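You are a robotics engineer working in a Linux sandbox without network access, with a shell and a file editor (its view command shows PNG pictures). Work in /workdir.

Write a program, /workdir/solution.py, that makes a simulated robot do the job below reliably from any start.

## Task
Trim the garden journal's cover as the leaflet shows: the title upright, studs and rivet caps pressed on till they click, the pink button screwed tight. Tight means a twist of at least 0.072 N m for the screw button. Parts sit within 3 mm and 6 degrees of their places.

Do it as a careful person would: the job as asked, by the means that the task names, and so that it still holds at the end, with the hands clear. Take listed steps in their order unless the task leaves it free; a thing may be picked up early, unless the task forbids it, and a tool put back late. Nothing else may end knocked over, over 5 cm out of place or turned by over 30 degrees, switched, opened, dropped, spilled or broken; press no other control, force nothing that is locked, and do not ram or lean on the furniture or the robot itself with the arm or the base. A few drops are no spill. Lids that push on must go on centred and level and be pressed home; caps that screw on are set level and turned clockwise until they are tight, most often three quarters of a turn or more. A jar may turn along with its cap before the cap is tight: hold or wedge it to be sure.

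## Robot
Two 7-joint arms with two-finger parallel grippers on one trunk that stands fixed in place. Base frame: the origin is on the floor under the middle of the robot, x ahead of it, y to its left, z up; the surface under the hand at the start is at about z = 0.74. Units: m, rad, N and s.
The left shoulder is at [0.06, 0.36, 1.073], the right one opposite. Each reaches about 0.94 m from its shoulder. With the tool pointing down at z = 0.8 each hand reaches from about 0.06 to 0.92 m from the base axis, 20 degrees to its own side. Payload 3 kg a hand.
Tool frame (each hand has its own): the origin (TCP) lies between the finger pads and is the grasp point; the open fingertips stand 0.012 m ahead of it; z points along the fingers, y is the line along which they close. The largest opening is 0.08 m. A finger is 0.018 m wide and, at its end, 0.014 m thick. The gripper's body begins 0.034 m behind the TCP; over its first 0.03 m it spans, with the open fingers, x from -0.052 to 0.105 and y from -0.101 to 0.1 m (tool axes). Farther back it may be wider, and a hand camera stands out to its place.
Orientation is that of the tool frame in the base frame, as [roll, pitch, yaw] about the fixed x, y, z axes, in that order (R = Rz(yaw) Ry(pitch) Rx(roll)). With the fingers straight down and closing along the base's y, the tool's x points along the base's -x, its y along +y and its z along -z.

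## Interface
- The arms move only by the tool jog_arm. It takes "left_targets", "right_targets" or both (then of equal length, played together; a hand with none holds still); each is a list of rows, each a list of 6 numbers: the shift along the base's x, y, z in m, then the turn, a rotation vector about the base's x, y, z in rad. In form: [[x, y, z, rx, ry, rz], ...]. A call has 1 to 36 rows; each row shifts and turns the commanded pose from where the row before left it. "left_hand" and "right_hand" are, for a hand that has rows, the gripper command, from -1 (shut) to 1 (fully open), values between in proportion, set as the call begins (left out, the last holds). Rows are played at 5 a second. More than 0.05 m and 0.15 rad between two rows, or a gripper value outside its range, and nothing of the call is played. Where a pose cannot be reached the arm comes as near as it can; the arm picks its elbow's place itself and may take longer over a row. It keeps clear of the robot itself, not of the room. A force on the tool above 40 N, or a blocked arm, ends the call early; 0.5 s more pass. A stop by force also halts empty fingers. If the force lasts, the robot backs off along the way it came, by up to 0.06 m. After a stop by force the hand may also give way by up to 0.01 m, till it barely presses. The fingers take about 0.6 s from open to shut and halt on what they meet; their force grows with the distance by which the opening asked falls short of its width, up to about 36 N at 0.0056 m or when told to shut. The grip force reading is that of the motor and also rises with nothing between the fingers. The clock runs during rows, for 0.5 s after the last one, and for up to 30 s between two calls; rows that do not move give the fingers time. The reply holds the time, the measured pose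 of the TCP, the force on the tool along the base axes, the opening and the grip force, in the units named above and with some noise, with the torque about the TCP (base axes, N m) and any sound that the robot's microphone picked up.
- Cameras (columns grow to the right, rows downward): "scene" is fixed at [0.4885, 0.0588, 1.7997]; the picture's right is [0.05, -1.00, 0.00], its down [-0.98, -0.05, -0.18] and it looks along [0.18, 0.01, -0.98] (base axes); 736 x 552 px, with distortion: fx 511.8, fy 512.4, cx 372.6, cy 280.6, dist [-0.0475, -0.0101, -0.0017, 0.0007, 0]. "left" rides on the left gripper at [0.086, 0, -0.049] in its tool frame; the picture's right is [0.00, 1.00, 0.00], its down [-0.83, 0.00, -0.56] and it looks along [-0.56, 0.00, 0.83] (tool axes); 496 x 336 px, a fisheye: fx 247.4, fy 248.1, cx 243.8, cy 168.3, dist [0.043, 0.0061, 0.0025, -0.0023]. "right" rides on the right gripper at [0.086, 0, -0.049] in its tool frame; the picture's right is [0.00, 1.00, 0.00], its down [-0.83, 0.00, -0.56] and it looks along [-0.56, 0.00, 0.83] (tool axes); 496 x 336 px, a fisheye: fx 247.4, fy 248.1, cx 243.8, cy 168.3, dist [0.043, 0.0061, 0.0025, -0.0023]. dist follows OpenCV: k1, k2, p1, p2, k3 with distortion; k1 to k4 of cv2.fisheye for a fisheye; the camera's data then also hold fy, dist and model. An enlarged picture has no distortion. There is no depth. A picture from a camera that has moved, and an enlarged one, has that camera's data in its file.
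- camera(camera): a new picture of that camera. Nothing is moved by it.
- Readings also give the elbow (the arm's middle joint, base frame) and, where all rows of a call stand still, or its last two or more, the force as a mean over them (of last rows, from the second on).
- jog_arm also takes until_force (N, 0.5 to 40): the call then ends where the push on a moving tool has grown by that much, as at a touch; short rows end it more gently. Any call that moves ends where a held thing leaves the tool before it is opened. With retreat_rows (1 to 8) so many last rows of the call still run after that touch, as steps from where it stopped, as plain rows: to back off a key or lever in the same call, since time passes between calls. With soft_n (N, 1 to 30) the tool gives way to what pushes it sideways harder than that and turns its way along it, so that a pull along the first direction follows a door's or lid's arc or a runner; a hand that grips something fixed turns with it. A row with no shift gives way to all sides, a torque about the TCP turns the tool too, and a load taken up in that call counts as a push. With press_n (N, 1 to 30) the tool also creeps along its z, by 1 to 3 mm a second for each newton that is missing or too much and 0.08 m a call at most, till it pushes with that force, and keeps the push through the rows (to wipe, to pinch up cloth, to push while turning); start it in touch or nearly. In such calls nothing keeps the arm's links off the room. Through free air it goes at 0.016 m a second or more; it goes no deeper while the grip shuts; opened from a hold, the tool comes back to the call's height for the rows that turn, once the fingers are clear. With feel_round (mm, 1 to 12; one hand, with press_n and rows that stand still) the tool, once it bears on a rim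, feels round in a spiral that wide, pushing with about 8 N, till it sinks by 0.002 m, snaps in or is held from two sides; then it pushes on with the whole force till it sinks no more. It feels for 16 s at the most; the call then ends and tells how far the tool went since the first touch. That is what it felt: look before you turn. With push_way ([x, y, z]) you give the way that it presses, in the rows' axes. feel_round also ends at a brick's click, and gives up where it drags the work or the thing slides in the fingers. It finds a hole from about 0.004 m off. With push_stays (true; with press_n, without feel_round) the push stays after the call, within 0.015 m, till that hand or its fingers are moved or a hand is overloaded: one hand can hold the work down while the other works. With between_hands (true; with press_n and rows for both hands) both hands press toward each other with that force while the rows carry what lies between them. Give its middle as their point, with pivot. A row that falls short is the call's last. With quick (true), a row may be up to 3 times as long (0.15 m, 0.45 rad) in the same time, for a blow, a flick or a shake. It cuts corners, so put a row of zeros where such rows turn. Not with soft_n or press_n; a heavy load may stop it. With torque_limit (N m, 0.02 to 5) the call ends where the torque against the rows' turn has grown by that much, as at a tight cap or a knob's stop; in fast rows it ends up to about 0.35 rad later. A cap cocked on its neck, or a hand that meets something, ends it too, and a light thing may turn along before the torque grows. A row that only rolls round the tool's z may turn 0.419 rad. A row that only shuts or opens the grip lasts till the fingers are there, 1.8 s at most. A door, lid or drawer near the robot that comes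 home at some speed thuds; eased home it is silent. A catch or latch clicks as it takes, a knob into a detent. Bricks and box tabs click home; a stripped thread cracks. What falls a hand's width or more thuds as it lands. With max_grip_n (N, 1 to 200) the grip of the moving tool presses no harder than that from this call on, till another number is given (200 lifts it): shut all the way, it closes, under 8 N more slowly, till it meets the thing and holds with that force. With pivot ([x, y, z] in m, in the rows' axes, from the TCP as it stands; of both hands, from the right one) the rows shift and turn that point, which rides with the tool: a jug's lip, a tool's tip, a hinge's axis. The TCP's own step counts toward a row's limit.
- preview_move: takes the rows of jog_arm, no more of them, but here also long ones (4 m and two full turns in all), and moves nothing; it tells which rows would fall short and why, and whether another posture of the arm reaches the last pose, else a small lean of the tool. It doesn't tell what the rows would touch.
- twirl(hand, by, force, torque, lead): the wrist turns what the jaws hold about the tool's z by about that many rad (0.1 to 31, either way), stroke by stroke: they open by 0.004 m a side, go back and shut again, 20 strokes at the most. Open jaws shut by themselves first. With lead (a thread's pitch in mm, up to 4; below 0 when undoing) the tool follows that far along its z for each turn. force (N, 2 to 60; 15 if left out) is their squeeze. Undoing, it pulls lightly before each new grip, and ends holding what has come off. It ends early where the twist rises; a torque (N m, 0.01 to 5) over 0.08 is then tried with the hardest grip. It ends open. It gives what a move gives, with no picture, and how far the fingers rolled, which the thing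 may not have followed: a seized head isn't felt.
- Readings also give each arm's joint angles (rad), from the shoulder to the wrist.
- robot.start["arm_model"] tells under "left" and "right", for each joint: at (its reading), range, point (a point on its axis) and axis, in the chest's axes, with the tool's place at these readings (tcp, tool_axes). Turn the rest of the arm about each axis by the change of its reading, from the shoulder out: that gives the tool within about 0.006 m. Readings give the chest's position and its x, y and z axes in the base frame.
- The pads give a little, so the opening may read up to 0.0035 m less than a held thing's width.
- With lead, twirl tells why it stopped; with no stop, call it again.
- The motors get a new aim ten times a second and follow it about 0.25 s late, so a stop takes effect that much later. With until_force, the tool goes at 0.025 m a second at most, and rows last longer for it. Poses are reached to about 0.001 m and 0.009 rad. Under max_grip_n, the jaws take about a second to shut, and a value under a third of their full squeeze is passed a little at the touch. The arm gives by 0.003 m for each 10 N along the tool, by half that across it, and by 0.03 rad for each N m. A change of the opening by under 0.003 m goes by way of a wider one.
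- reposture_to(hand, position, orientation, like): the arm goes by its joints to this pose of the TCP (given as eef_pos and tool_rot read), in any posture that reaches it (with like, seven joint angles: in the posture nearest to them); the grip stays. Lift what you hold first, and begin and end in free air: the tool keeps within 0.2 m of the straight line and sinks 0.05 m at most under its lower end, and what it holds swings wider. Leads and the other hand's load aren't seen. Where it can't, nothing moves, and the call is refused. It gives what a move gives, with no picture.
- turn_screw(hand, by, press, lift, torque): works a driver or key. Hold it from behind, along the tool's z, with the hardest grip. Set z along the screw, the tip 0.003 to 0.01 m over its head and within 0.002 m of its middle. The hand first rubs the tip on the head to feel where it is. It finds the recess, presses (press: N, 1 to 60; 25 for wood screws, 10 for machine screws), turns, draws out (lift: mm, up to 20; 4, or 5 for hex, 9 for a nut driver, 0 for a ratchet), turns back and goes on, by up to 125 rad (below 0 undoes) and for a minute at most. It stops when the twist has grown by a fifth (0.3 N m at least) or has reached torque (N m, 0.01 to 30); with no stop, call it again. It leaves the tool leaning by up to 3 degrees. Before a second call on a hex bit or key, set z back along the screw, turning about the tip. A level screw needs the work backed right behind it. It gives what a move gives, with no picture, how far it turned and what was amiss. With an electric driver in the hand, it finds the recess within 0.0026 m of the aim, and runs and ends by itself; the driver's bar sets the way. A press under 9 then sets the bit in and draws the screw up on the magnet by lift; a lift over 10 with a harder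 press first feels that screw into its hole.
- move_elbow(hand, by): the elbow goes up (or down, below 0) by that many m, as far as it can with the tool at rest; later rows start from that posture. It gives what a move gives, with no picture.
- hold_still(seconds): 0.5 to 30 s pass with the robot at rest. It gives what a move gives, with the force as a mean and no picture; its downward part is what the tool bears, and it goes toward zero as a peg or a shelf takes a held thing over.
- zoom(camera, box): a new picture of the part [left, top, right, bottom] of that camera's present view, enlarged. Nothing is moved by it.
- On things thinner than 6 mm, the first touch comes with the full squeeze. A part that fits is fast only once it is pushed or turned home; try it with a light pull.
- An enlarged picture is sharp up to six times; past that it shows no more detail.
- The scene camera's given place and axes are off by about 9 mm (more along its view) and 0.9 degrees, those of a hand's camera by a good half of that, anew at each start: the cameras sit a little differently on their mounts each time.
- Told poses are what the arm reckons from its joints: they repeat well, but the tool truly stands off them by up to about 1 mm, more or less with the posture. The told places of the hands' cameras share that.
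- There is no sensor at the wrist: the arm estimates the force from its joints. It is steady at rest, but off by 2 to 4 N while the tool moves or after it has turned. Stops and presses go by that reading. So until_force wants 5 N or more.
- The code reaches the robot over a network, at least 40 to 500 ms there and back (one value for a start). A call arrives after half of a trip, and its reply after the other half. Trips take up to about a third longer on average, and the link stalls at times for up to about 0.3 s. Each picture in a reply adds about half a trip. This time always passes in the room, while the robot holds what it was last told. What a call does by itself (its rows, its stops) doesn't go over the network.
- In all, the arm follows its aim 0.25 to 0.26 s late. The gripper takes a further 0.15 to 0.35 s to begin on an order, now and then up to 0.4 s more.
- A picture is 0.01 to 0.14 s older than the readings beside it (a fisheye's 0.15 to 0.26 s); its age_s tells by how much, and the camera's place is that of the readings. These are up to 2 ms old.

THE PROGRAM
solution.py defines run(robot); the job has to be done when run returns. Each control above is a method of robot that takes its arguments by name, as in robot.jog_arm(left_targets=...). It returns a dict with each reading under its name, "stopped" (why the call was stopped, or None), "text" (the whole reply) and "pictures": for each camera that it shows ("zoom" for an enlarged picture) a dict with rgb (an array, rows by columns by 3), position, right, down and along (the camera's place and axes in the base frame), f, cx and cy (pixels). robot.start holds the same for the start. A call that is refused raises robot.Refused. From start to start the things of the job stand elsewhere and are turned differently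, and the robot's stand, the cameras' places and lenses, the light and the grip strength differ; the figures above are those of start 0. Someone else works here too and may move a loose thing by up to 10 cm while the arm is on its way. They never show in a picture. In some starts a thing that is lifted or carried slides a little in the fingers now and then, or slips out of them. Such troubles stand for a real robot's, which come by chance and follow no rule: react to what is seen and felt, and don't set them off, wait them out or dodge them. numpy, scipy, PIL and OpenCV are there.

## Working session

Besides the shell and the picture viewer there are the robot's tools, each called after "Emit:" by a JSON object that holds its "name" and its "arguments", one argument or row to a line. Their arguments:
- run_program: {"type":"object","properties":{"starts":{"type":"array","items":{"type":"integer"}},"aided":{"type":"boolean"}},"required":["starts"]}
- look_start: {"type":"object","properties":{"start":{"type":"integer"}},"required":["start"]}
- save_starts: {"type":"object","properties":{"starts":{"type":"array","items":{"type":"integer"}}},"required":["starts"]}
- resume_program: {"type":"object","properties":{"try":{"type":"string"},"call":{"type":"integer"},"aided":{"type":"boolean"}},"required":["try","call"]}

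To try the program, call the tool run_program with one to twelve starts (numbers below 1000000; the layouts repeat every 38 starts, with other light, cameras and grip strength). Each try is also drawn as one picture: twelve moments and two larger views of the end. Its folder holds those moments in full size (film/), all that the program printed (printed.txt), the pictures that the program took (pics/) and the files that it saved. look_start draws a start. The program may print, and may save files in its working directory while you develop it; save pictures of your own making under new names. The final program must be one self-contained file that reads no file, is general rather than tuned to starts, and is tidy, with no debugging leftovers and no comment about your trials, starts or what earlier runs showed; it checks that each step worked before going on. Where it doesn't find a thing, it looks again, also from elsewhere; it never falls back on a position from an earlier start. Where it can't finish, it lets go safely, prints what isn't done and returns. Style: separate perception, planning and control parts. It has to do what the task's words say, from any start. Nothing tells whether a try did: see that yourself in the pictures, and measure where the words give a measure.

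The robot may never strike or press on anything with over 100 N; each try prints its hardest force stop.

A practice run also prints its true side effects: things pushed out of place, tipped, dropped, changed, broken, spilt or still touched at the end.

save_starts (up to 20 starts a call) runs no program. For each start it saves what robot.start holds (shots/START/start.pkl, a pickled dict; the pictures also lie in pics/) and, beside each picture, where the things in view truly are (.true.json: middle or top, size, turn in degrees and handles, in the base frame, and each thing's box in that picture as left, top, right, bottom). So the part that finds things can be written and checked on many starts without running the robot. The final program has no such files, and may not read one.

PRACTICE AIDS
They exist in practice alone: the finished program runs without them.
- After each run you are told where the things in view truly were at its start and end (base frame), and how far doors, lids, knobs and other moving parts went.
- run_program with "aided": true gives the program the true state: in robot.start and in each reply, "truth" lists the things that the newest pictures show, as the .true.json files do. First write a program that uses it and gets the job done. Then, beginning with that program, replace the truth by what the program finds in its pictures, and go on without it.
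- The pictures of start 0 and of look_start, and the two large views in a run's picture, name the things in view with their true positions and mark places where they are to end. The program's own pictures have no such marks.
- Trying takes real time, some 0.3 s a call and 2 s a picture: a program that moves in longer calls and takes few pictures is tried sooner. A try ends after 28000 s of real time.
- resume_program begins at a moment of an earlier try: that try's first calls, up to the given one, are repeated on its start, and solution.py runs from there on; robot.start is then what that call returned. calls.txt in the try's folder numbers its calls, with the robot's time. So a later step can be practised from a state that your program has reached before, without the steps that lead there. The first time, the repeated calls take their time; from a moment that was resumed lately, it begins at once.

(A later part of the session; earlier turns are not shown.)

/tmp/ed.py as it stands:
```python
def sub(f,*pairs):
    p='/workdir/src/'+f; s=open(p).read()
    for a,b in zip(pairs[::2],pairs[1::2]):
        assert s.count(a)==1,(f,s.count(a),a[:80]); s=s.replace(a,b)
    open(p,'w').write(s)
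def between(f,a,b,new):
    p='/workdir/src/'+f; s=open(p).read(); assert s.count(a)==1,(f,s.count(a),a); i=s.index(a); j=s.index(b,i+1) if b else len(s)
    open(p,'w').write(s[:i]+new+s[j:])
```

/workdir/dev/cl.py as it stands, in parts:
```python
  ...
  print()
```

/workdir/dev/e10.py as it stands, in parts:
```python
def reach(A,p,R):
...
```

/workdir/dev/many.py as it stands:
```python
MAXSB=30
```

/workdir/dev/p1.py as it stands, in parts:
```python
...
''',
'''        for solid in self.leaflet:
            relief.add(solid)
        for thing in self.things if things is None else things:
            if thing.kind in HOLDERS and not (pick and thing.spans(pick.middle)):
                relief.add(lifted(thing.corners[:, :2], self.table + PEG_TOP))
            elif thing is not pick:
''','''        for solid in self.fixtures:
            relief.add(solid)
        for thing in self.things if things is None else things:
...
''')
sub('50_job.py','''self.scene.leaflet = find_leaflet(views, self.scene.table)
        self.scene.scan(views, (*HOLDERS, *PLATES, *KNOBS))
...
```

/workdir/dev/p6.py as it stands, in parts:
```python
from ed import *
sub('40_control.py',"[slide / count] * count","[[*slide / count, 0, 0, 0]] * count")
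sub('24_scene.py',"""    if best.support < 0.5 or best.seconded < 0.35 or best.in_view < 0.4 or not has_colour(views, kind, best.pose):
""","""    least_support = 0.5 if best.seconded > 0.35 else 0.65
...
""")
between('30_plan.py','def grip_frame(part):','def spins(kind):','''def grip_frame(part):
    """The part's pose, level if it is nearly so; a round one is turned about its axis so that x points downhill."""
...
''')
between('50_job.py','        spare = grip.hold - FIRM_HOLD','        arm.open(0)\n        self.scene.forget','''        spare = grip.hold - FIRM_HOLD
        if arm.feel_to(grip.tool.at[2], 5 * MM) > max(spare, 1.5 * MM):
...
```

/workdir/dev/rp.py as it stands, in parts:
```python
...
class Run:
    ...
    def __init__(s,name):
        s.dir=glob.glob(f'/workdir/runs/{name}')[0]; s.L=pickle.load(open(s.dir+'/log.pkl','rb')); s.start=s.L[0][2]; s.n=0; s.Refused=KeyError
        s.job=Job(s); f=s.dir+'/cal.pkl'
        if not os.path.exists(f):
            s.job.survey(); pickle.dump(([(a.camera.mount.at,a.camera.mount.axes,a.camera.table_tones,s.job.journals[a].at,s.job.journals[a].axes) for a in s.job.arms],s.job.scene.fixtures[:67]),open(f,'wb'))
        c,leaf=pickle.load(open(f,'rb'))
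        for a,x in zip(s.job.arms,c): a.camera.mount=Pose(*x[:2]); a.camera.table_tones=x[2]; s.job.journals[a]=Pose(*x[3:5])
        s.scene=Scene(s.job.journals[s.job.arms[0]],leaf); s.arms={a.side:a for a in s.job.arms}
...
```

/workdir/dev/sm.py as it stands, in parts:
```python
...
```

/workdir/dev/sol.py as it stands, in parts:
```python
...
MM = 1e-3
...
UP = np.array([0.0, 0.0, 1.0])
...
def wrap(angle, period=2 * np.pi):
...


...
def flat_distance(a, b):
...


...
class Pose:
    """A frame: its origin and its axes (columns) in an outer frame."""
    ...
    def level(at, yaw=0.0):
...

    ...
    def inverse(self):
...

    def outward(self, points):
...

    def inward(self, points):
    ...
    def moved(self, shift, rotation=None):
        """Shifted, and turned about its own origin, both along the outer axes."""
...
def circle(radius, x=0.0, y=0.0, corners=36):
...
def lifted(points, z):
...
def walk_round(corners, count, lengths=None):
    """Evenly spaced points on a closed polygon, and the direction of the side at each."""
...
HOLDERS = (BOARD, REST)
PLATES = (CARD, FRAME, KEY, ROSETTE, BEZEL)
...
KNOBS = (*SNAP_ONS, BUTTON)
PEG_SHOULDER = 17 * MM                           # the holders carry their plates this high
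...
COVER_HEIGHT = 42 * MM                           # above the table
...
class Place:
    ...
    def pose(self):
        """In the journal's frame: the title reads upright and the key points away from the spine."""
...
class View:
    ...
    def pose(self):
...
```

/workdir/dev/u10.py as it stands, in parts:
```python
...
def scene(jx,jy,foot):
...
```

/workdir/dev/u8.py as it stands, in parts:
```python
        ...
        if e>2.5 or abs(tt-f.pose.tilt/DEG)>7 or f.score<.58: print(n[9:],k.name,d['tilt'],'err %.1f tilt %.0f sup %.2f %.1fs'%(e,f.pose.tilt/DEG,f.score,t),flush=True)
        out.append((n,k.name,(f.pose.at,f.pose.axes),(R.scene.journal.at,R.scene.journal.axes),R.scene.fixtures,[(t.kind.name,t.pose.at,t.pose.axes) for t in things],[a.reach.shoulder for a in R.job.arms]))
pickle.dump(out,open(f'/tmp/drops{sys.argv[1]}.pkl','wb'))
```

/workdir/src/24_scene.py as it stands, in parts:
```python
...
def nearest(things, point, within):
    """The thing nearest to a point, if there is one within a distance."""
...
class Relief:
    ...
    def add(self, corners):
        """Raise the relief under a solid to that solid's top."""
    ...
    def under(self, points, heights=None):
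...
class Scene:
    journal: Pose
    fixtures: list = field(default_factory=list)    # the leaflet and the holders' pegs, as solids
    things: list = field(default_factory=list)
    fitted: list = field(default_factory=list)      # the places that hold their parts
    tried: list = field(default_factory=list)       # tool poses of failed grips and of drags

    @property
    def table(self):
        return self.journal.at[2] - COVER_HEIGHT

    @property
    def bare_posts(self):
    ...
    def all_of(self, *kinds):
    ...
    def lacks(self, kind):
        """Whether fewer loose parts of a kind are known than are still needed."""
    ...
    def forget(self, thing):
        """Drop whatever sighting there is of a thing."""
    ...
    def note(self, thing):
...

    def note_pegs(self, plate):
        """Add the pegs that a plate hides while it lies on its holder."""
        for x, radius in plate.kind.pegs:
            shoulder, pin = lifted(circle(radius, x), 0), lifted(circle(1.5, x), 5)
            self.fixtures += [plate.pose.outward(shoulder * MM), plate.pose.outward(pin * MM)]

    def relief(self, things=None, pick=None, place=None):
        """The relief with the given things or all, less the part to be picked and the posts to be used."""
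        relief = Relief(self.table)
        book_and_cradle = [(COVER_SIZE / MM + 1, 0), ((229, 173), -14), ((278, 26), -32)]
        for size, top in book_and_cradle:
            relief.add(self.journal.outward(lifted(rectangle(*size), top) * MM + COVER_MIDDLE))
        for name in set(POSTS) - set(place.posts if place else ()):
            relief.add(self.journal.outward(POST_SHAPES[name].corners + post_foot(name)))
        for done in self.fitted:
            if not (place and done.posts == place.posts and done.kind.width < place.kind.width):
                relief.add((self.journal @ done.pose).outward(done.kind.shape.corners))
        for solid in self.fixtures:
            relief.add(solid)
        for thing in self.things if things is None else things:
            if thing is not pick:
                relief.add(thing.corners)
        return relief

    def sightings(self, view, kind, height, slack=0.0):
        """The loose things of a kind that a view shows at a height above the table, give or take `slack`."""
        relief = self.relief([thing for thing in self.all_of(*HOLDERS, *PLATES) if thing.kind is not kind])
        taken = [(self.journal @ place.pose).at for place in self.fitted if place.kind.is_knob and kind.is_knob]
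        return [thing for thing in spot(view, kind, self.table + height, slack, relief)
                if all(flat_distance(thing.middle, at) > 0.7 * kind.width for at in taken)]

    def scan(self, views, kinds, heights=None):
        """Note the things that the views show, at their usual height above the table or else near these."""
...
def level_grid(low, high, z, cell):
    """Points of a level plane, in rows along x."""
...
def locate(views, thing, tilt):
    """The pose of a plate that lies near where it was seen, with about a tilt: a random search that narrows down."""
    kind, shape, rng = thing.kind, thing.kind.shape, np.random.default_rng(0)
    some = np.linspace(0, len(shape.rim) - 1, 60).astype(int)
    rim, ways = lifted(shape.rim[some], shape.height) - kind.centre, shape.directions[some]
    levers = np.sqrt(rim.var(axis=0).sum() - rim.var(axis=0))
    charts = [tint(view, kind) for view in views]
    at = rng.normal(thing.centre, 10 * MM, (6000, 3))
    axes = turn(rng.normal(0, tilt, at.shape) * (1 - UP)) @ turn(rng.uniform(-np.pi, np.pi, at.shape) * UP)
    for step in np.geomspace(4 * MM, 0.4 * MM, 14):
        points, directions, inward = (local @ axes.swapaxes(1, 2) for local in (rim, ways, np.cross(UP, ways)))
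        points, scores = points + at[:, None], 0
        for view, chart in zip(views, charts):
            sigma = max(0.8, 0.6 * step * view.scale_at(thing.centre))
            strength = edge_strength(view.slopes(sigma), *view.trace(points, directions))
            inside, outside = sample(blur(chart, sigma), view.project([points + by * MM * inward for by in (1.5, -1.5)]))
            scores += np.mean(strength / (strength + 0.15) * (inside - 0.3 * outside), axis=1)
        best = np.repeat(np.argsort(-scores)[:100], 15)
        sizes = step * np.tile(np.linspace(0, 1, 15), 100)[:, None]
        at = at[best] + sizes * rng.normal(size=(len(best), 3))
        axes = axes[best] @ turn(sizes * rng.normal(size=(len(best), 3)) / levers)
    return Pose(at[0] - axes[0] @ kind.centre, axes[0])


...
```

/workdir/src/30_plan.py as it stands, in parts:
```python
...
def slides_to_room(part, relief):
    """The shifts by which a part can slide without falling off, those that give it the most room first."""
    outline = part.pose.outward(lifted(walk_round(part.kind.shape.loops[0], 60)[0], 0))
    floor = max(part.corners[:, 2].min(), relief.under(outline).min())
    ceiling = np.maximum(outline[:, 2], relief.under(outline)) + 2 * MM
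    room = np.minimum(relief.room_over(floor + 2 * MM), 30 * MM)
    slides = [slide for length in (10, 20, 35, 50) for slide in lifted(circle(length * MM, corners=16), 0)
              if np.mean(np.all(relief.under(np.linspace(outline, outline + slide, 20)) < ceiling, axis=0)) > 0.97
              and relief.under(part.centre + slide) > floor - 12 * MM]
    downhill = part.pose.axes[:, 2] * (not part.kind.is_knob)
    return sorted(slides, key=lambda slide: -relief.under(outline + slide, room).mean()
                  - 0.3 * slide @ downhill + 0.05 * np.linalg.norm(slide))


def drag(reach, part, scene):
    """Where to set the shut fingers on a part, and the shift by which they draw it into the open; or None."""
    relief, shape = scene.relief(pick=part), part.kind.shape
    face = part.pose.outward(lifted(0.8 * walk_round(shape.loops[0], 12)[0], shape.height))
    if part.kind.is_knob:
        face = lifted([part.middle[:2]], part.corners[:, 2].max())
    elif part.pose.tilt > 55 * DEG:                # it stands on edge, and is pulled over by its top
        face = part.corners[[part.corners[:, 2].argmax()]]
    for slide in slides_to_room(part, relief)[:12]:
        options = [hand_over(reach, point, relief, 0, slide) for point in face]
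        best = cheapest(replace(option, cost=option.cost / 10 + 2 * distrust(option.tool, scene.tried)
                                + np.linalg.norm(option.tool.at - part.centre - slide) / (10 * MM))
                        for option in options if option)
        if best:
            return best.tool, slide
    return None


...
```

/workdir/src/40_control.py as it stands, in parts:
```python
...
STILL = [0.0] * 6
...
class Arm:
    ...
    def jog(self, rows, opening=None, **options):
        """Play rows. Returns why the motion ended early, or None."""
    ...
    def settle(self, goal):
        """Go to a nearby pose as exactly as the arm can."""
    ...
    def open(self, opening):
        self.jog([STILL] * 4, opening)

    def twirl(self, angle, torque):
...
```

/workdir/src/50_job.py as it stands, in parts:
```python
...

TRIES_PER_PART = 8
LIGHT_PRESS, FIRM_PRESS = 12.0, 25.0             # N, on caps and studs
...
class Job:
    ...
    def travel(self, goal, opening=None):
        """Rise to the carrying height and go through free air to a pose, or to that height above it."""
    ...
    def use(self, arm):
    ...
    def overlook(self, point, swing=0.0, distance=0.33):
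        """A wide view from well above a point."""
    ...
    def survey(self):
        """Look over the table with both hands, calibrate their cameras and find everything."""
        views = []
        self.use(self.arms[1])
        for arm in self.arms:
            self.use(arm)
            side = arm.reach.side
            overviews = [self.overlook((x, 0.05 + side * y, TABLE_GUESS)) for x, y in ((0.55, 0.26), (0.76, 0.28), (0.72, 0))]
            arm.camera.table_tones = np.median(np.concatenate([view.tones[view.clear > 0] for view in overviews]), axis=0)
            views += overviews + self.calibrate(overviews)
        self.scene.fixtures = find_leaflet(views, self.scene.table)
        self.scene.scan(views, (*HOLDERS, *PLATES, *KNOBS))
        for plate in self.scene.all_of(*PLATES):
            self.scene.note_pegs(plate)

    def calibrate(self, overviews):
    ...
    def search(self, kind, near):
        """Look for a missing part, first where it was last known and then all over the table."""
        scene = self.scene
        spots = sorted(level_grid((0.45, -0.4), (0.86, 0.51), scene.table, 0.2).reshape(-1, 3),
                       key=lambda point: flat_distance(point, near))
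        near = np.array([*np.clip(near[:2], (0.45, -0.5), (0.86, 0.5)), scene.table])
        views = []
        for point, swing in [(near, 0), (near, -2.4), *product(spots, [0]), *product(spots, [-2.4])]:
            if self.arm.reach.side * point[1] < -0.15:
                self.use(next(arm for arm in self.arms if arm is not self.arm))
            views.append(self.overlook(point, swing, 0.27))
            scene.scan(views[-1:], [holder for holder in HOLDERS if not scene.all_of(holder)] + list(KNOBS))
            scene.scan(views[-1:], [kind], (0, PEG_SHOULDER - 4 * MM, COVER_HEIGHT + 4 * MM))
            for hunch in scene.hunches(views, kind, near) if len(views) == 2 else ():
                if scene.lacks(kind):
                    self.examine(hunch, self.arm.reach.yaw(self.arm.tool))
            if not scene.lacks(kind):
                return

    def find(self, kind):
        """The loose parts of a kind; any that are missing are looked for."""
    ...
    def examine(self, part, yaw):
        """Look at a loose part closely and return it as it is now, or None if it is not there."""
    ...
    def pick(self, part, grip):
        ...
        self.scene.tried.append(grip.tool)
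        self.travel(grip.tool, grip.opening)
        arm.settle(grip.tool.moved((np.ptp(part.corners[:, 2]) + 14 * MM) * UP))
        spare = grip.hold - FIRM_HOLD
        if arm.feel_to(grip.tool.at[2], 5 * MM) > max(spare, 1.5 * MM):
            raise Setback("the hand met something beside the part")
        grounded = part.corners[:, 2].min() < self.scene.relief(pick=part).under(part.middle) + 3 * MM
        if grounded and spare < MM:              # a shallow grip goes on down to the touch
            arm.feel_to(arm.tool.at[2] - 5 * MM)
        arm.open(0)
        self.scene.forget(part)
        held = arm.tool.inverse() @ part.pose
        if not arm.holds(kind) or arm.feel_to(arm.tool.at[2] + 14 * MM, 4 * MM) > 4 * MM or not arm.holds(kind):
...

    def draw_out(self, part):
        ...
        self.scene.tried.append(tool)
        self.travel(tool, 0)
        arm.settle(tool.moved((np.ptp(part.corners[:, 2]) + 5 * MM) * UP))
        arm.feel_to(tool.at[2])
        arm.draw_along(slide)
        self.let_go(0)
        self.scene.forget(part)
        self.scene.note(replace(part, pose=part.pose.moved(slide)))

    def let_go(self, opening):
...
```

View /workdir/v/a.png

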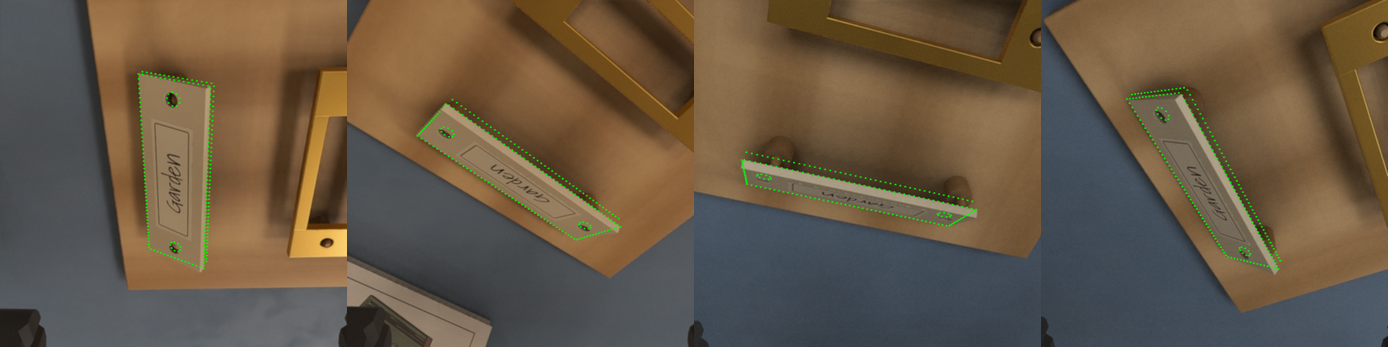

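```bash
cd /workdir/dev; cat > p7.py <<'E'
from ed import *
sub('24_scene.py',"""        points, directions, inward = (local @ axes.swapaxes(1, 2) for local in (rim, ways, np.cross(UP, ways)))
        points, scores = points + at[:, None], 0
        for view, chart in zip(views, charts):
""","""        top, directions, inward = (local @ axes.swapaxes(1, 2) for local in (rim, ways, np.cross(UP, ways)))
        top, scores = top + at[:, None], 0
        for view, chart in zip(views, charts):
            flank_shows = np.sum(inward * (view.pose.at - top), axis=-1, keepdims=True) < 0
            points = top - flank_shows * shape.height * axes[:, None, :, 2]
""")
E
python3 p7.py; cd ..; ./build.sh dev/trace.py dev/many.py; cd dev; python3 v4.py | grep -v roll; export OMP_NUM_THREADS=1; (python3 u8.py 0 & python3 u8.py 1; wait)
```

```text
[0.813, 0.305, 0.762] 34
8 [813.17 305.07 760.79] 33 [813.25 305.05 760.9 ] 33 0.88
25 [813.25 305.14 760.78] 33 [813.25 305.05 760.9 ] 33 0.88
45 [813.17 305.06 761.03] 33 [813.25 305.05 760.9 ] 33 0.88
[0.679, 0.371, 0.759] 42
8 [678.1  371.54 757.3 ] 42 [678.13 371.41 757.34] 42 0.97
25 [678.13 371.51 757.17] 43 [678.13 371.41 757.35] 42 0.97
45 [678.01 371.46 757.31] 43 [678.13 371.41 757.34] 42 0.97
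2 corner stud 40.0 err 1.1 tilt 3 sup 0.71 3.3s
13 key charm 0.0 err 0.6 tilt 4 sup 0.57 5.7s
```

```bash
cd /workdir/dev; cat > p8.py <<'E'
from ed import *
sub('24_scene.py',"""    fixtures: list = field(default_factory=list)    # the leaflet and the holders' pegs, as solids
    things: list = field(default_factory=list)
""","""    leaflet: list = field(default_factory=list)     # solids that cover it
    things: list = field(default_factory=list)
    pegs: dict = field(default_factory=dict)        # for each kind of holder, solids in its frame
""","""        for solid in self.fixtures:
            relief.add(solid)
        for thing in self.things if things is None else things:
            if thing is not pick:
                relief.add(thing.corners)
""","""        for solid in self.leaflet:
            relief.add(solid)
        for thing in self.things if things is None else things:
            if thing is not pick:
                relief.add(thing.corners)
            for peg in self.pegs.get(thing.kind, ()):
                relief.add(thing.pose.outward(peg))
""","""        relief = self.relief([thing for thing in self.all_of(*HOLDERS, *PLATES) if thing.kind is not kind])
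""","""        beneath = self.all_of(*HOLDERS) if kind in HOLDERS else self.all_of(*HOLDERS, *PLATES)
        relief = self.relief([thing for thing in beneath if thing.kind is not kind])
""")
between('24_scene.py','    def note_pegs(self, plate):','    def relief(self','''    def carried_by(self, holder):
        """The plates that lie on a holder's pegs."""
        return [plate for plate in self.all_of(*PLATES) if abs(plate.pose.at[2] - self.table - PEG_SHOULDER) < 3 * MM
                and np.all(np.abs(holder.pose.inward(plate.centre)[:2]) < holder.kind.shape.loops[0].max(axis=0))]

    def note_pegs(self):
        """Add the pegs, which the plates hide as long as they lie on them."""
        for holder in self.all_of(*HOLDERS):
            self.pegs[holder.kind] = [holder.pose.inward(plate.pose.outward(lifted(circle(radius, x), top) * MM))
                                      for plate in self.carried_by(holder) for x, shoulder in plate.kind.pegs
                                      for radius, top in ((shoulder, 0), (1.5, 5))]

    def follow_holders(self, view):
        """Where a view shows that a holder has shifted, shift it with all that it carries."""
        self.scan([view], [kind for kind in HOLDERS if not self.all_of(kind)])
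        for holder in self.all_of(*HOLDERS):
            seen = nearest(self.sightings(view, holder.kind, 0), holder.middle, 0.12) or holder
            yaw = holder.pose.yaw + wrap(seen.pose.yaw - holder.pose.yaw, np.pi)
            shift = Pose.level(seen.pose.at, yaw) @ holder.pose.inverse()
            if np.abs(shift.outward(holder.corners) - holder.corners).max() > 4 * MM:
                for thing in (holder, *self.carried_by(holder)):
                    self.note(replace(thing, pose=shift @ thing.pose))

''')
sub('50_job.py',"self.scene.fixtures = find_leaflet","self.scene.leaflet = find_leaflet","""        for plate in self.scene.all_of(*PLATES):
            self.scene.note_pegs(plate)
""","""        self.scene.note_pegs()
""","""            scene.scan(views[-1:], [holder for holder in HOLDERS if not scene.all_of(holder)] + list(KNOBS))
""","""            scene.follow_holders(views[-1])
            scene.scan(views[-1:], KNOBS)
""","""        self.travel(grip.tool, grip.opening)
        arm.settle(grip.tool.moved((np.ptp""","""        self.travel(grip.tool, grip.opening)
        self.scene.forget(part)
        arm.settle(grip.tool.moved((np.ptp""","""        arm.open(0)
        self.scene.forget(part)
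""","""        arm.open(0)
""","self.scene.relief(pick=part).under(part.middle)","self.relief().under(part.middle)",
"""        self.travel(tool, 0)
""","""        self.travel(tool, 0)
        self.scene.forget(part)
""","""        self.let_go(0)
        self.scene.forget(part)
        self.scene.note(replace(part, pose=part.pose.moved(slide)))
""","""        self.let_go(0)
""","TRIES_PER_PART = 8","TRIES_PER_PART = 10")
sub('40_control.py',"""        self.jog([STILL] * 4, opening)
""","""        if self.jog([STILL] * 4, opening):
            self.jog([STILL] * 4, opening)       # a stop by force has halted the fingers
""")
sub('30_plan.py',"""    face = part.pose.outward(lifted(0.8 * walk_round(shape.loops[0], 12)[0], shape.height))
""","""    face = part.pose.outward(lifted(0.9 * walk_round(shape.loops[0], 12)[0], shape.height))
""","for length in (10, 20, 35, 50)","for length in (10, 20, 35)",
"""                                + np.linalg.norm(option.tool.at - part.centre - slide) / (10 * MM))""",
"""                                + np.linalg.norm(option.tool.at - part.centre - slide) / (10 * MM)
                                + option.tool.at[2] / (2 * MM))""")
E
python3 p8.py; sed -i 's/scene.fixtures\[:67\]/scene.leaflet/' rp.py; sed -i 's/R.scene.fixtures/R.scene.leaflet/' u8.py; cd ..; ./build.sh dev/trace.py dev/many.py; python3 -c "import solution"; t(){ grep -vE "> use|feel_to|journal P|> examine|changed by as much" runs/$1/trace.txt | awk -v a=$2 -v b=$3 '$1>=a && $1<=b' | sed 's/  */ /g' | cut -c1-135; }; t 029_start9 150 262;  python3 dev/sm.py 029 | grep -E "==|LANDED.*, ([1-9][0-9]+)\)|set_down"
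```

```text
152 395 > line_up [rivet cap (key) <grip c0.4 P[626.7 119.2 801.4] y-89.7 t179.7 o22>]
152 395 INJECT rivet cap [] [641.7 88.7 837.5]
153 401 SETBACK DROPPED rivet cap
156 404 LANDED (array([782., -2., 746.]), -174.0, 90)
156 404 > search [rivet cap]
163 420 measure -> <cap P[793.8 -92.8 739.7] y0.8 t5.7 s0.98> ERR [-0.2 -0.3 0.2] yaw 0.0 tilt 6/0
163 420 > pick [<grip c1.2 P[793.8 -92.3 754. ] y-110.0 t180.0 o26>]
169 438 > line_up [rivet cap (key) <grip c0.4 P[626.8 119.9 802.1] y-89.9 t179.9 o22>]
173 444 measure_in_hand -> P[ 0.3 -0. 14.8] y-110.2 t178.5 ERR [-0.4 -1. 0.2] yaw -0.0 tilt 2/0
176 452 ! heard: snap
176 452 press [right 12] -> None @[627.4 121. 802.1] F[-2.3, -4.6, 12.4] 
184 473 measure -> <cap P[591.1 -39.8 740.3] y-1.1 t1.0 s0.99> ERR [0.1 1.1 0.8] yaw -0.0 tilt 1/0
184 473 > pick [<grip c0.1 P[591.1 -39.9 754.6] y100.0 t180.0 o26>]
191 493 > line_up [rivet cap (label, open side) <grip c0.0 P[739.5 62.2 803.6] y110.4 t179.8 o22>]
191 493 INJECT rivet cap [] [665.2 11.5 837.6]
192 497 SETBACK DROPPED rivet cap
195 501 LANDED (array([782., -2., 746.]), -174.0, 90)
200 511 measure -> <cap P[590.2 -41.3 740.1] y0.3 t1.9 s1.00> ERR [0.3 0.6 0.6] yaw 0.0 tilt 2/0
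200 511 > pick [<grip c0.1 P[590.3 -41.4 754.4] y100.0 t180.0 o26>]
205 527 > line_up [rivet cap (label, open side) <grip c0.0 P[739.6 61.9 803.4] y110.2 t179.7 o22>]
209 533 measure_in_hand -> P[ 0.4 -0. 15.1] y99.6 t178.0 ERR [-0.4 1.1 -0.7] yaw 0.0 tilt 1/0
213 542 ! heard: snap
213 542 press [left 12] -> None @[739.4 62.4 803.7] F[-4.0, 1.5, 11.7] 
221 574 measure -> <cap P[782.4 -7.9 745.4] y5.6 t89.9 s0.93> ERR [-0.1 -0.4 -0.6] yaw 0.0 tilt 90/90
221 574 > draw_out [<cap P[782.4 -7.9 745.4] y95.6 t89.9 s0.93>]
221 574 SETBACK no hand can get at the rivet cap
229 594 measure -> <cap P[782.3 -8.2 746.1] y6.1 t88.5 s0.91> ERR [-0.3 -0.7 0.2] yaw -0.0 tilt 88/90
229 594 > pick [<grip c26.3 P[751.5 -11.2 761.2] y96.1 t138.5 o80>]
235 617 > set_down []
242 642 untwist [right] -> None @[ 378.8 -529.6 1022.7] F[-2.6, -1.1, 0.6] 
247 653 measure -> <cap P[479.4 10. 745.7] y9.7 t84.2 s0.98> ERR [0.4 0.6 0.3] yaw -0.0 tilt 84/86
247 653 > pick [<grip c9.4 P[480.8 2.1 756.7] y100.5 t130.8 o26>]
253 672 > set_down []
260 699 untwist [left] -> None @[ 379.1 529.1 1022.3] F[1.7, 1.4, -1.5] 
== 029_start0 snaps 0 picks 9 163 426 cpu 122.150538 | Not done: title card (label, spine side and label, open side); label f
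     46 133 > set_down []
     65 180 LANDED (array([813., 305., 762.]), -92.0, 34)
== 029_start1 snaps 7 picks 22 539 1426 cpu 184.90758 | The cover is trimmed.
     44 126 > set_down []
     66 185 LANDED (array([679., 371., 759.]), -103.0, 42)
== 029_start4 snaps 7 picks 17 415 1034 cpu 109.30306 | The cover is trimmed.
== 029_start5 snaps 7 picks 16 411 1094 cpu 122.50161 | The cover is trimmed.
    214 491 LANDED (array([607., 305., 758.]), -76.0, 17)
== 029_start7 snaps 7 picks 19 472 1110 cpu 138.13800 | The cover is trimmed.
     44 121 > set_down []
    151 340 LANDED (array([706., -18., 742.]), -63.0, 180)
== 029_start9 snaps 7 picks 27 599 1723 cpu 185.76586 | The cover is trimmed.
    114 292 LANDED (array([608., -74., 742.]), -135.0, 180)
    156 404 LANDED (array([782., -2., 746.]), -174.0, 90)
    195 501 LANDED (array([782., -2., 746.]), -174.0, 90)
    235 617 > set_down []
    253 672 > set_down []
    362 934 LANDED (array([781., -62., 748.]), -155.0, 165)
    374 970 > set_down []
    398 1043 > set_down []
    528 1524 LANDED (array([665., 205., 746.]), -49.0, 164)
    540 1562 > set_down []
    556 1611 > set_down []
    571 1652 > set_down []
== 029_start10 snaps 8 picks 20 475 1111 cpu 145.89883 | The cover is trimmed.
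    259 539 LANDED (array([665., 386., 758.]), -72.0, 17)
    445 1045 LANDED (array([746., 94., 792.]), 146.0, 25)
== 029_start13 snaps 0 picks 11 245 594 cpu 150.592403 | Not done: key charm (key); rivet cap (label, spine side); rivet cap (l
     45 128 > set_down []
     65 178 LANDED (array([726., 254., 765.]), -90.0, 35)
    153 378 LANDED (array([ 678., -131., 746.]), -71.0, 25)
```

```bash
cd /workdir; t(){ grep -vE "> use|feel_to|journal P|changed by as much" runs/$1/trace.txt | awk -v a=$2 -v b=$3 '$1>=a && $1<=b' | sed 's/  */ /g' | cut -c1-135; }; t 029_start10 440 480; t 029_start13 65 104
```

```text
441 1038 > line_up [corner stud (head, spine side) <grip c0.1 P[773.5 202. 797.6] y80.0 t179.5 o30>]
441 1038 INJECT corner stud [] [772.3 201.8 838.4]
442 1042 SETBACK DROPPED corner stud
445 1045 LANDED (array([746., 94., 792.]), 146.0, 25)
445 1045 > search [corner stud]
449 1056 > examine [<stud P[746.5 96. 786.6] y0.7 t0.0 s0.48> -0.6856]
454 1067 measure -> <stud P[746. 98.6 786.9] y-1.5 t33.6 s0.78> ERR [-0.6 1.3 -0.1] yaw -0.0 tilt 34/25
454 1067 > pick [<grip c5.7 P[742.4 96.7 803. ] y110.9 t158.2 o27>]
463 1090 > line_up [corner stud (head, spine side) <grip c0.0 P[773.5 210.2 797.7] y90.6 t165.0 o30>]
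469 1097 measure_in_hand -> P[-3.7 0.1 17.3] y-148.3 t165.9 ERR [-0.3 1.7 -0.7] yaw 0.0 tilt 1/11
472 1103 ! heard: snap
472 1103 press [left 12] -> None @[773.8 209.9 796.2] F[-2.7, 0.8, 11.6] 
475 1111 cpu 145.898839419
 65 178 LANDED (array([726., 254., 765.]), -90.0, 35)
 65 178 > search [title card]
 67 183 > examine [<card P[881.8 323. 753.4] y91.9 t0.0 s0.28> -0.04474]
 72 196 measure -> None 
 74 205 measure -> None 
 74 205 SETBACK the part is not where it was seen
 77 214 > search [title card]
 79 217 > examine [<card P[884.6 256.2 753.4] y92.0 t0.0 s0.19> -0.125]
 84 230 measure -> None 
 86 239 measure -> None 
 86 239 SETBACK the part is not where it was seen
 89 249 > search [title card]
 91 252 > examine [<card P[726.2 246.8 740.4] y90.4 t0.0 s0.57> 1.578]
 96 263 measure -> <card P[726.6 252.3 762.8] y-89.8 t34.8 s0.68> ERR [ 0.4 -0.9 -1.1] yaw 0.2 tilt 35/35
 96 263 > pick [<grip c1.8 P[725.9 259.5 766.2] y90.2 t145.2 o42>]
101 280 > line_up [title card (label, spine side and label, open side) <grip c1.1 P[739.3 149.8 795.3] y90.1 t179.7 o38>]
```

```bash
cd /workdir; grep -E "heard|> line_up|SETB" runs/029_start10/trace.txt | sed 's/  */ /g' | cut -c1-70 | sed -n '5,40p'; grep -h "heard" runs/02[5789]*/trace.txt | grep -v INJECT | sed 's/.*heard/heard/' | sort | uniq -c
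```

```text
114 236 > line_up [key charm (key) <grip c1.0 P[626.9 172.6 794.8] y90
115 240 SETBACK DROPPED key charm
131 278 > line_up [key charm (key) <grip c0.0 P[626.9 175.8 795.2] y90
157 326 > line_up [rivet cap (key) <grip c0.6 P[627.3 169.8 802.4] y-9
158 331 SETBACK DROPPED rivet cap
174 361 > line_up [rivet cap (key) <grip c0.6 P[627.4 170.6 802.8] y-9
183 374 ! heard: snap
197 408 > line_up [rivet cap (label, spine side) <grip c0.0 P[739.7 18
204 419 ! heard: snap
217 452 > line_up [rivet cap (label, open side) <grip c0.5 P[737.5 109
218 456 SETBACK DROPPED rivet cap
235 494 > line_up [rivet cap (label, open side) <grip c0.4 P[737.3 109
242 504 ! heard: snap
243 506 ! heard: pop
244 508 ! heard: snap
255 532 > line_up [lace rosette (screw) <grip c1.2 P[679.2 148.1 795. 
256 537 SETBACK DROPPED lace rosette
271 563 > line_up [lace rosette (screw) <grip c0.3 P[678.1 148.7 795. 
295 604 > line_up [copper bezel (screw) <grip c0.8 P[678.8 148.8 799.3
322 650 SETBACK the part did not come up with the fingers
335 672 > line_up [screw button (screw) <grip c0.0 P[679.7 148.2 807. 
376 916 > line_up [corner stud (foot, open side) <grip c0.3 P[605.5 92
383 927 ! heard: snap
399 962 > line_up [corner stud (foot, spine side) <grip c0.0 P[605.1 2
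407 974 ! heard: snap
419 1000 > line_up [corner stud (head, open side) <grip c0.0 P[773.7 9
426 1010 ! heard: snap
441 1038 > line_up [corner stud (head, spine side) <grip c0.1 P[773.5 
442 1042 SETBACK DROPPED corner stud
463 1090 > line_up [corner stud (head, spine side) <grip c0.0 P[773.5 
472 1103 ! heard: snap
      1 heard: pop
    151 heard: snap
      1 heard: thud
```

```bash
cd /workdir/dev; python3 cl.py 029_start10 240 245 | cut -c1-170; cat > p9.py <<'E'
from ed import *
between('50_job.py','    def search(self, kind, near):','    def find(self, kind):','''    def search(self, kind, near):
        """Look for a missing part, first where it was last known and then all over the table."""
        scene = self.scene
        spots = sorted(level_grid((0.45, -0.4), (0.86, 0.51), scene.table, 0.2).reshape(-1, 3),
                       key=lambda point: flat_distance(point, near))
        near = np.array([*np.clip(near[:2], (0.45, -0.5), (0.86, 0.5)), scene.table])
        views, mistaken = [], []
        for point, swing in [(near, 0), (near, -2.4), *product(spots, [0]), *product(spots, [-2.4])]:
            if self.arm.reach.side * point[1] < -0.15:
                self.use(next(arm for arm in self.arms if arm is not self.arm))
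            views.append(self.overlook(point, swing, 0.27))
            scene.follow_holders(views[-1])
            scene.scan(views[-1:], KNOBS)
            hunches = scene.hunches(views, kind, near) if len(views) == 2 else ()
            for guess in (*scene.strays(views[-1], kind), *hunches):
                if scene.lacks(kind) and not nearest(mistaken, guess.middle, 5 * MM):
                    if not self.examine(guess, self.arm.reach.yaw(self.arm.tool)):
                        mistaken.append(guess)
            if not scene.lacks(kind):
                return

''')
between('24_scene.py','    def scan(self, views, kinds','    def hunches(','''    def scan(self, views, kinds):
        """Note the things that the views show at their usual height above the table."""
        for kind in kinds:
            found = [thing for view in views for thing in self.sightings(view, kind, PEG_SHOULDER * (kind in PLATES))]
            for thing in sorted(found, key=lambda thing: thing.score):
                self.note(thing)

    def strays(self, view, kind):
        """What may be parts of a kind, not yet known, on the table, a holder or the journal; the likeliest first."""
        found = [thing for height in (0, PEG_SHOULDER - 4 * MM, COVER_HEIGHT + 4 * MM)
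                 for thing in self.sightings(view, kind, height, 4 * MM)
                 if not nearest(self.all_of(kind), thing.middle, kind.width)]
        return sorted(found, key=lambda thing: -thing.score)

''')
E
python3 p9.py; cd ..; ./build.sh dev/trace.py dev/drop.py; python3 -c "import solution"
```

```text
240 jog 3 [ 0.  0. -1.] {} @ [736.2 109.5 814.4] [-179.7   15.8 -139.6] F [2.2, 1.9, -0.1] o 11.8 
241 jog 9 [  0.   0. -10.] {'until_force': 7.0} @ [736.  109.9 805. ] [-179.7   15.8 -139.6] F [-0.9, -1.7, 1.1] o 11.8 
242 jog 8 [0. 0. 0.] {'press_n': 12.0} @ [736.2 110.  803.8] [-179.9   16.2 -139.7] F [-4.9, -2.1, 13.4] o 11.8 heard: snap
243 jog 4 [0. 0. 0.] {'right_hand': -0.45} @ [735.9 110.  803.9] [-179.9   16.2 -139.7] F [-2.1, -0.5, -0.7] o 21.6 heard: pop
244 jog 6 [ 0.  0. 35.] {} @ [736.2 109.2 830.1] [-179.9   16.2 -139.7] F [-1.5, -1.9, -1.0] o 21.7 heard: snap
245 jog 25 [-356. -639.  193.] {} @ [ 379.5 -529.9 1022.9] [-179.7   -0.4  180. ] F [-2.5, -1.4, 0.5] o 21.7 
```

Emit:
{"name": "run_program", "arguments": {
  "starts": [0,13,46,49,52,55],
  "aided": true
}}

```text
start 0: the program ran to its end; ended at 544 s after 209 calls; force stops 0; side effects: none; picture: runs/030_start0/film.png
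truly, at the start (base frame, m): title card middle [0.811, 0.305, 0.758], turned -91.0 degrees; label frame middle [0.746, 0.307, 0.759], turned -91.0 degrees; lace rosette middle [0.675, 0.343, 0.759], turned -91.0 degrees; copper bezel middle [0.673, 0.26, 0.76], turned -91.0 degrees; key charm middle [0.789, -0.154, 0.759], turned -104.0 degrees; corner stud middle [0.855, -0.237, 0.746], turned -89.0 degrees; corner stud middle [0.57, -0.045, 0.746], turned -159.0 degrees; corner stud middle [0.59, 0.145, 0.746], turned -32.0 degrees; corner stud middle [0.774, -0.347, 0.746], turned 62.0 degrees; rivet cap middle [0.639, -0.264, 0.745], turned 177.0 degrees; rivet cap middle [0.688, -0.268, 0.745], turned 158.0 degrees; rivet cap middle [0.874, 0.162, 0.745], turned 74.0 degrees; screw button middle [0.71, -0.16, 0.748], turned 102.0 degrees; peg board middle [0.739, 0.307, 0.751], turned -91.0 degrees; garden journal middle [0.74, 0.05, 0.774], turned -90.0 degrees
truly, at the end (base frame, m): title card middle [0.884, 0.261, 0.749], turned -95.0 degrees; label frame middle [0.797, 0.281, 0.759], turned -96.0 degrees; lace rosette middle [0.73, 0.323, 0.759], turned -96.0 degrees; copper bezel middle [0.721, 0.241, 0.76], turned -97.0 degrees; key charm middle [0.789, -0.154, 0.759], turned -104.0 degrees; corner stud middle [0.855, -0.237, 0.746], turned -89.0 degrees; corner stud middle [0.57, -0.045, 0.746], turned -159.0 degrees; corner stud middle [0.59, 0.145, 0.746], turned -32.0 degrees; corner stud middle [0.774, -0.347, 0.746], turned 62.0 degrees; rivet cap middle [0.639, -0.264, 0.745], turned 177.0 degrees; rivet cap middle [0.688, -0.268, 0.745], turned 158.0 degrees; rivet cap middle [0.52, 0.04, 0.745], turned 174.0 degrees; screw button middle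 [0.71, -0.16, 0.748], turned 102.0 degrees
Setback: DROPPED title card.
Setback: no hand can get at the title card.
Setback: no hand can get at the title card.
Setback: no hand can get at the title card.
Not done: title card (label, spine side and label, open side); label frame (label, spine side and label, open side); key charm (key); rivet cap (label, spine side); rivet cap (label, open side); rivet cap (key); lace rosette (screw); copper bezel (screw); screw button (screw); corner stud (head, spine side); corner stud (head, open side); corner stud (foot, spine side); corner stud (foot, open side)

start 13: the program ran to its end; ended at 1312 s after 525 calls; force stops 0; side effects: none; picture: runs/030_start13/film.png
truly, at the start (base frame, m): title card middle [0.729, 0.445, 0.758], turned -83.0 degrees; label frame middle [0.664, 0.438, 0.759], turned -83.0 degrees; lace rosette middle [0.589, 0.464, 0.759], turned -83.0 degrees; copper bezel middle [0.598, 0.381, 0.76], turned -83.0 degrees; key charm middle [0.704, -0.126, 0.759], turned -70.0 degrees; corner stud middle [0.689, -0.213, 0.746], turned 111.0 degrees; corner stud middle [0.437, 0.054, 0.746], turned -46.0 degrees; corner stud middle [0.463, 0.21, 0.746], turned 5.0 degrees; corner stud middle [0.584, 0.002, 0.746], turned -151.0 degrees; rivet cap middle [0.546, -0.258, 0.745], turned -45.0 degrees; rivet cap middle [0.694, 0.007, 0.745], turned 40.0 degrees; rivet cap middle [0.883, -0.086, 0.745], turned -179.0 degrees; screw button middle [0.761, -0.041, 0.748], turned 136.0 degrees; peg board middle [0.657, 0.437, 0.751], turned -83.0 degrees; charm rest middle [0.704, -0.125, 0.751], turned -70.0 degrees; garden journal middle [0.69, 0.15, 0.774], turned -90.0 degrees
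truly, at the end (base frame, m): title card middle [0.738, 0.146, 0.783], turned -90.0 degrees; label frame middle [0.738, 0.145, 0.787], turned -90.0 degrees; lace rosette middle [0.679, 0.146, 0.784], turned -90.0 degrees; copper bezel middle [0.679, 0.146, 0.789], turned -103.0 degrees; key charm middle [0.626, 0.144, 0.784], turned -90.0 degrees; corner stud middle [0.606, 0.092, 0.788], turned 143.0 degrees; corner stud middle [0.774, 0.092, 0.788], turned -35.0 degrees; corner stud middle [0.774, 0.2, 0.788], turned 19.0 degrees; corner stud middle [0.606, 0.2, 0.788], turned -130.0 degrees; rivet cap middle [0.627, 0.17, 0.792], turned -6.0 degrees; rivet cap middle [0.739, 0.181, 0.795], turned 103.0 degrees; rivet cap middle [0.739, 0.111, 0.795], turned -172.0 degrees; screw button middle [0.68, 0.146, 0.8], turned 93.0 degrees; peg board middle [0.657, 0.437, 0.751], turned -83.0 degrees
Setback: the part did not come up with the fingers.
Setback: DROPPED title card.
Setback: DROPPED key charm.
Setback: the part is not where it was seen.
Setback: DROPPED rivet cap.
Setback: DROPPED rivet cap.
Setback: DROPPED corner stud.
The cover is trimmed.

start 46: the program ran to its end; ended at 1375 s after 560 calls; force stops 0; side effects: none; picture: runs/030_start46/film.png
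truly, at the start (base frame, m): title card middle [0.789, 0.309, 0.758], turned -76.0 degrees; label frame middle [0.726, 0.293, 0.759], turned -76.0 degrees; lace rosette middle [0.648, 0.31, 0.759], turned -76.0 degrees; copper bezel middle [0.668, 0.229, 0.76], turned -76.0 degrees; key charm middle [0.772, -0.161, 0.759], turned -105.0 degrees; corner stud middle [0.592, -0.126, 0.746], turned 74.0 degrees; corner stud middle [0.455, -0.309, 0.746], turned -106.0 degrees; corner stud middle [0.643, -0.203, 0.746], turned -166.0 degrees; corner stud middle [0.834, -0.163, 0.746], turned 141.0 degrees; rivet cap middle [0.769, -0.246, 0.745], turned -50.0 degrees; rivet cap middle [0.812, -0.238, 0.745], turned -69.0 degrees; rivet cap middle [0.469, -0.239, 0.745], turned 88.0 degrees; screw button middle [0.635, -0.264, 0.748], turned 18.0 degrees; garden journal middle [0.69, 0.0, 0.774], turned -90.0 degrees; peg board middle [0.719, 0.292, 0.751], turned -76.0 degrees; charm rest middle [0.772, -0.16, 0.751], turned -105.0 degrees
truly, at the end (base frame, m): title card middle [0.74, -0.004, 0.783], turned -90.0 degrees; label frame middle [0.74, -0.005, 0.787], turned -90.0 degrees; lace rosette middle [0.681, -0.004, 0.784], turned -60.0 degrees; copper bezel middle [0.681, -0.004, 0.789], turned 135.0 degrees; key charm middle [0.627, -0.006, 0.784], turned -90.0 degrees; corner stud middle [0.775, 0.05, 0.788], turned 65.0 degrees; corner stud middle [0.607, -0.058, 0.788], turned -87.0 degrees; corner stud middle [0.775, -0.058, 0.788], turned -124.0 degrees; corner stud middle [0.607, 0.05, 0.788], turned -159.0 degrees; rivet cap middle [0.74, -0.039, 0.795], turned -30.0 degrees; rivet cap middle [0.628, 0.02, 0.792], turned -40.0 degrees; rivet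 cap middle [0.74, 0.031, 0.795], turned 119.0 degrees; screw button middle [0.681, -0.004, 0.8], turned 24.0 degrees
Setback: DROPPED title card.
Setback: no hand can get at the title card.
Setback: no hand can get at the title card.
Setback: no hand can get at the title card.
Setback: no hand can get at the title card.
Setback: no hand can get at the title card.
Setback: no hand can get at the title card.
Setback: the part did not come up with the fingers.
Setback: DROPPED rivet cap.
Setback: DROPPED rivet cap.
Setback: DROPPED copper bezel.
Setback: DROPPED screw button.
The cover is trimmed.

start 49: the program ran to its end; ended at 1090 s after 478 calls; force stops 1, the hardest at 40 N; side effects: none; picture: runs/030_start49/film.png
truly, at the start (base frame, m): title card middle [0.67, 0.28, 0.758], turned -56.0 degrees; label frame middle [0.617, 0.243, 0.759], turned -56.0 degrees; lace rosette middle [0.537, 0.232, 0.759], turned -56.0 degrees; copper bezel middle [0.584, 0.163, 0.76], turned -56.0 degrees; key charm middle [0.748, -0.256, 0.759], turned -119.0 degrees; corner stud middle [0.585, -0.32, 0.746], turned -116.0 degrees; corner stud middle [0.607, -0.185, 0.746], turned -25.0 degrees; corner stud middle [0.689, -0.162, 0.746], turned 76.0 degrees; corner stud middle [0.628, -0.12, 0.746], turned 71.0 degrees; rivet cap middle [0.78, -0.118, 0.745], turned 174.0 degrees; rivet cap middle [0.637, -0.346, 0.745], turned -140.0 degrees; screw button middle [0.846, -0.361, 0.748], turned -16.0 degrees; peg board middle [0.61, 0.239, 0.751], turned -56.0 degrees; garden journal middle [0.69, 0.0, 0.774], turned -90.0 degrees; charm rest middle [0.749, -0.255, 0.751], turned -119.0 degrees
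truly, at the end (base frame, m): title card middle [0.74, -0.004, 0.783], turned -90.0 degrees; label frame middle [0.74, -0.004, 0.787], turned -90.0 degrees; lace rosette middle [0.681, -0.004, 0.784], turned -30.0 degrees; copper bezel middle [0.681, -0.004, 0.789], turned -67.0 degrees; key charm middle [0.628, -0.006, 0.784], turned -90.0 degrees; corner stud middle [0.607, -0.058, 0.788], turned -98.0 degrees; corner stud middle [0.775, -0.058, 0.788], turned -48.0 degrees; corner stud middle [0.607, 0.05, 0.788], turned 95.0 degrees; corner stud middle [0.775, 0.05, 0.788], turned 51.0 degrees; rivet cap middle [0.74, 0.031, 0.795], turned -48.0 degrees; rivet cap middle [0.628, 0.02, 0.792], turned -166.0 degrees; rivet cap middle [0.74, -0.039, 0.795], turned -119.0 degrees; screw button middle [0.681, -0.004, 0.8], turned 13.0 degrees
Setback: DROPPED title card.
Setback: DROPPED rivet cap.
Setback: the part did not come up with the fingers.
Setback: DROPPED corner stud.
Setback: DROPPED corner stud.
The cover is trimmed.

start 52: the program ran to its end; ended at 1115 s after 490 calls; force stops 0; side effects: none; picture: runs/030_start52/film.png
truly, at the start (base frame, m): title card middle [0.76, 0.363, 0.758], turned -87.0 degrees; label frame middle [0.695, 0.36, 0.759], turned -87.0 degrees; lace rosette middle [0.621, 0.392, 0.759], turned -87.0 degrees; copper bezel middle [0.625, 0.309, 0.76], turned -87.0 degrees; key charm middle [0.693, -0.019, 0.759], turned -67.0 degrees; corner stud middle [0.481, 0.143, 0.746], turned -163.0 degrees; corner stud middle [0.508, 0.04, 0.746], turned -130.0 degrees; corner stud middle [0.606, -0.032, 0.746], turned 86.0 degrees; corner stud middle [0.634, -0.179, 0.746], turned -28.0 degrees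; rivet cap middle [0.55, 0.057, 0.745], turned 83.0 degrees; rivet cap middle [0.587, -0.267, 0.745], turned 28.0 degrees; rivet cap middle [0.738, -0.128, 0.745], turned 16.0 degrees; screw button middle [0.571, -0.084, 0.748], turned -139.0 degrees; peg board middle [0.687, 0.36, 0.751], turned -87.0 degrees; garden journal middle [0.69, 0.15, 0.774], turned -90.0 degrees
truly, at the end (base frame, m): title card middle [0.739, 0.146, 0.783], turned -89.0 degrees; label frame middle [0.74, 0.147, 0.787], turned -90.0 degrees; lace rosette middle [0.681, 0.146, 0.784], turned -90.0 degrees; copper bezel middle [0.68, 0.147, 0.789], turned -98.0 degrees; key charm middle [0.628, 0.145, 0.784], turned -89.0 degrees; corner stud middle [0.775, 0.2, 0.788], turned 165.0 degrees; corner stud middle [0.774, 0.092, 0.788], turned -120.0 degrees; corner stud middle [0.607, 0.201, 0.788], turned 107.0 degrees; corner stud middle [0.606, 0.093, 0.788], turned 2.0 degrees; rivet cap middle [0.74, 0.181, 0.795], turned -76.0 degrees; rivet cap middle [0.628, 0.171, 0.792], turned 59.0 degrees; rivet cap middle [0.739, 0.111, 0.795], turned -3.0 degrees; screw button middle [0.681, 0.146, 0.8], turned -124.0 degrees; peg board middle [0.687, 0.357, 0.751], turned -88.0 degrees
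Setback: DROPPED title card.
Setback: DROPPED label frame.
Setback: DROPPED rivet cap.
Setback: DROPPED rivet cap.
The cover is trimmed.

start 55: the program ran to its end; ended at 1388 s after 499 calls; force stops 0; side effects: none; picture: runs/030_start55/film.png
truly, at the start (base frame, m): title card middle [0.771, 0.286, 0.758], turned -88.0 degrees; label frame middle [0.706, 0.284, 0.759], turned -88.0 degrees; lace rosette middle [0.633, 0.316, 0.759], turned -88.0 degrees; copper bezel middle [0.635, 0.233, 0.76], turned -88.0 degrees; key charm middle [0.81, -0.171, 0.759], turned -113.0 degrees; corner stud middle [0.876, 0.185, 0.746], turned 122.0 degrees; corner stud middle [0.528, 0.083, 0.746], turned -166.0 degrees; corner stud middle [0.586, -0.25, 0.746], turned -86.0 degrees; corner stud middle [0.761, -0.318, 0.746], turned 170.0 degrees; rivet cap middle [0.591, 0.102, 0.745], turned -52.0 degrees; rivet cap middle [0.679, -0.221, 0.745], turned -83.0 degrees; rivet cap middle [0.599, -0.16, 0.745], turned 78.0 degrees; screw button middle [0.885, -0.193, 0.748], turned 140.0 degrees; peg board middle [0.698, 0.283, 0.751], turned -88.0 degrees; garden journal middle [0.74, 0.05, 0.774], turned -90.0 degrees; charm rest middle [0.81, -0.17, 0.751], turned -113.0 degrees
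truly, at the end (base frame, m): title card middle [0.788, 0.045, 0.783], turned -90.0 degrees; label frame middle [0.789, 0.046, 0.787], turned -90.0 degrees; lace rosette middle [0.73, 0.047, 0.784], turned -60.0 degrees; copper bezel middle [0.73, 0.046, 0.789], turned -98.0 degrees; key charm middle [0.677, 0.045, 0.784], turned -90.0 degrees; corner stud middle [0.824, 0.1, 0.788], turned -90.0 degrees; corner stud middle [0.824, -0.008, 0.788], turned -66.0 degrees; corner stud middle [0.656, 0.101, 0.788], turned -66.0 degrees; corner stud middle [0.656, -0.007, 0.788], turned -160.0 degrees; rivet cap middle [0.789, 0.011, 0.795], turned -33.0 degrees; rivet cap middle [0.677, 0.071, 0.792], turned -43.0 degrees; rivet cap middle [0.789, 0.081, 0.795], turned 101.0 degrees; screw button middle [0.73, 0.046, 0.8], turned 80.0 degrees
Setback: DROPPED title card.
Setback: the part did not come up with the fingers.
Setback: DROPPED rivet cap.
Setback: DROPPED rivet cap.
Setback: DROPPED copper bezel.
Setback: DROPPED corner stud.
The cover is trimmed.
```

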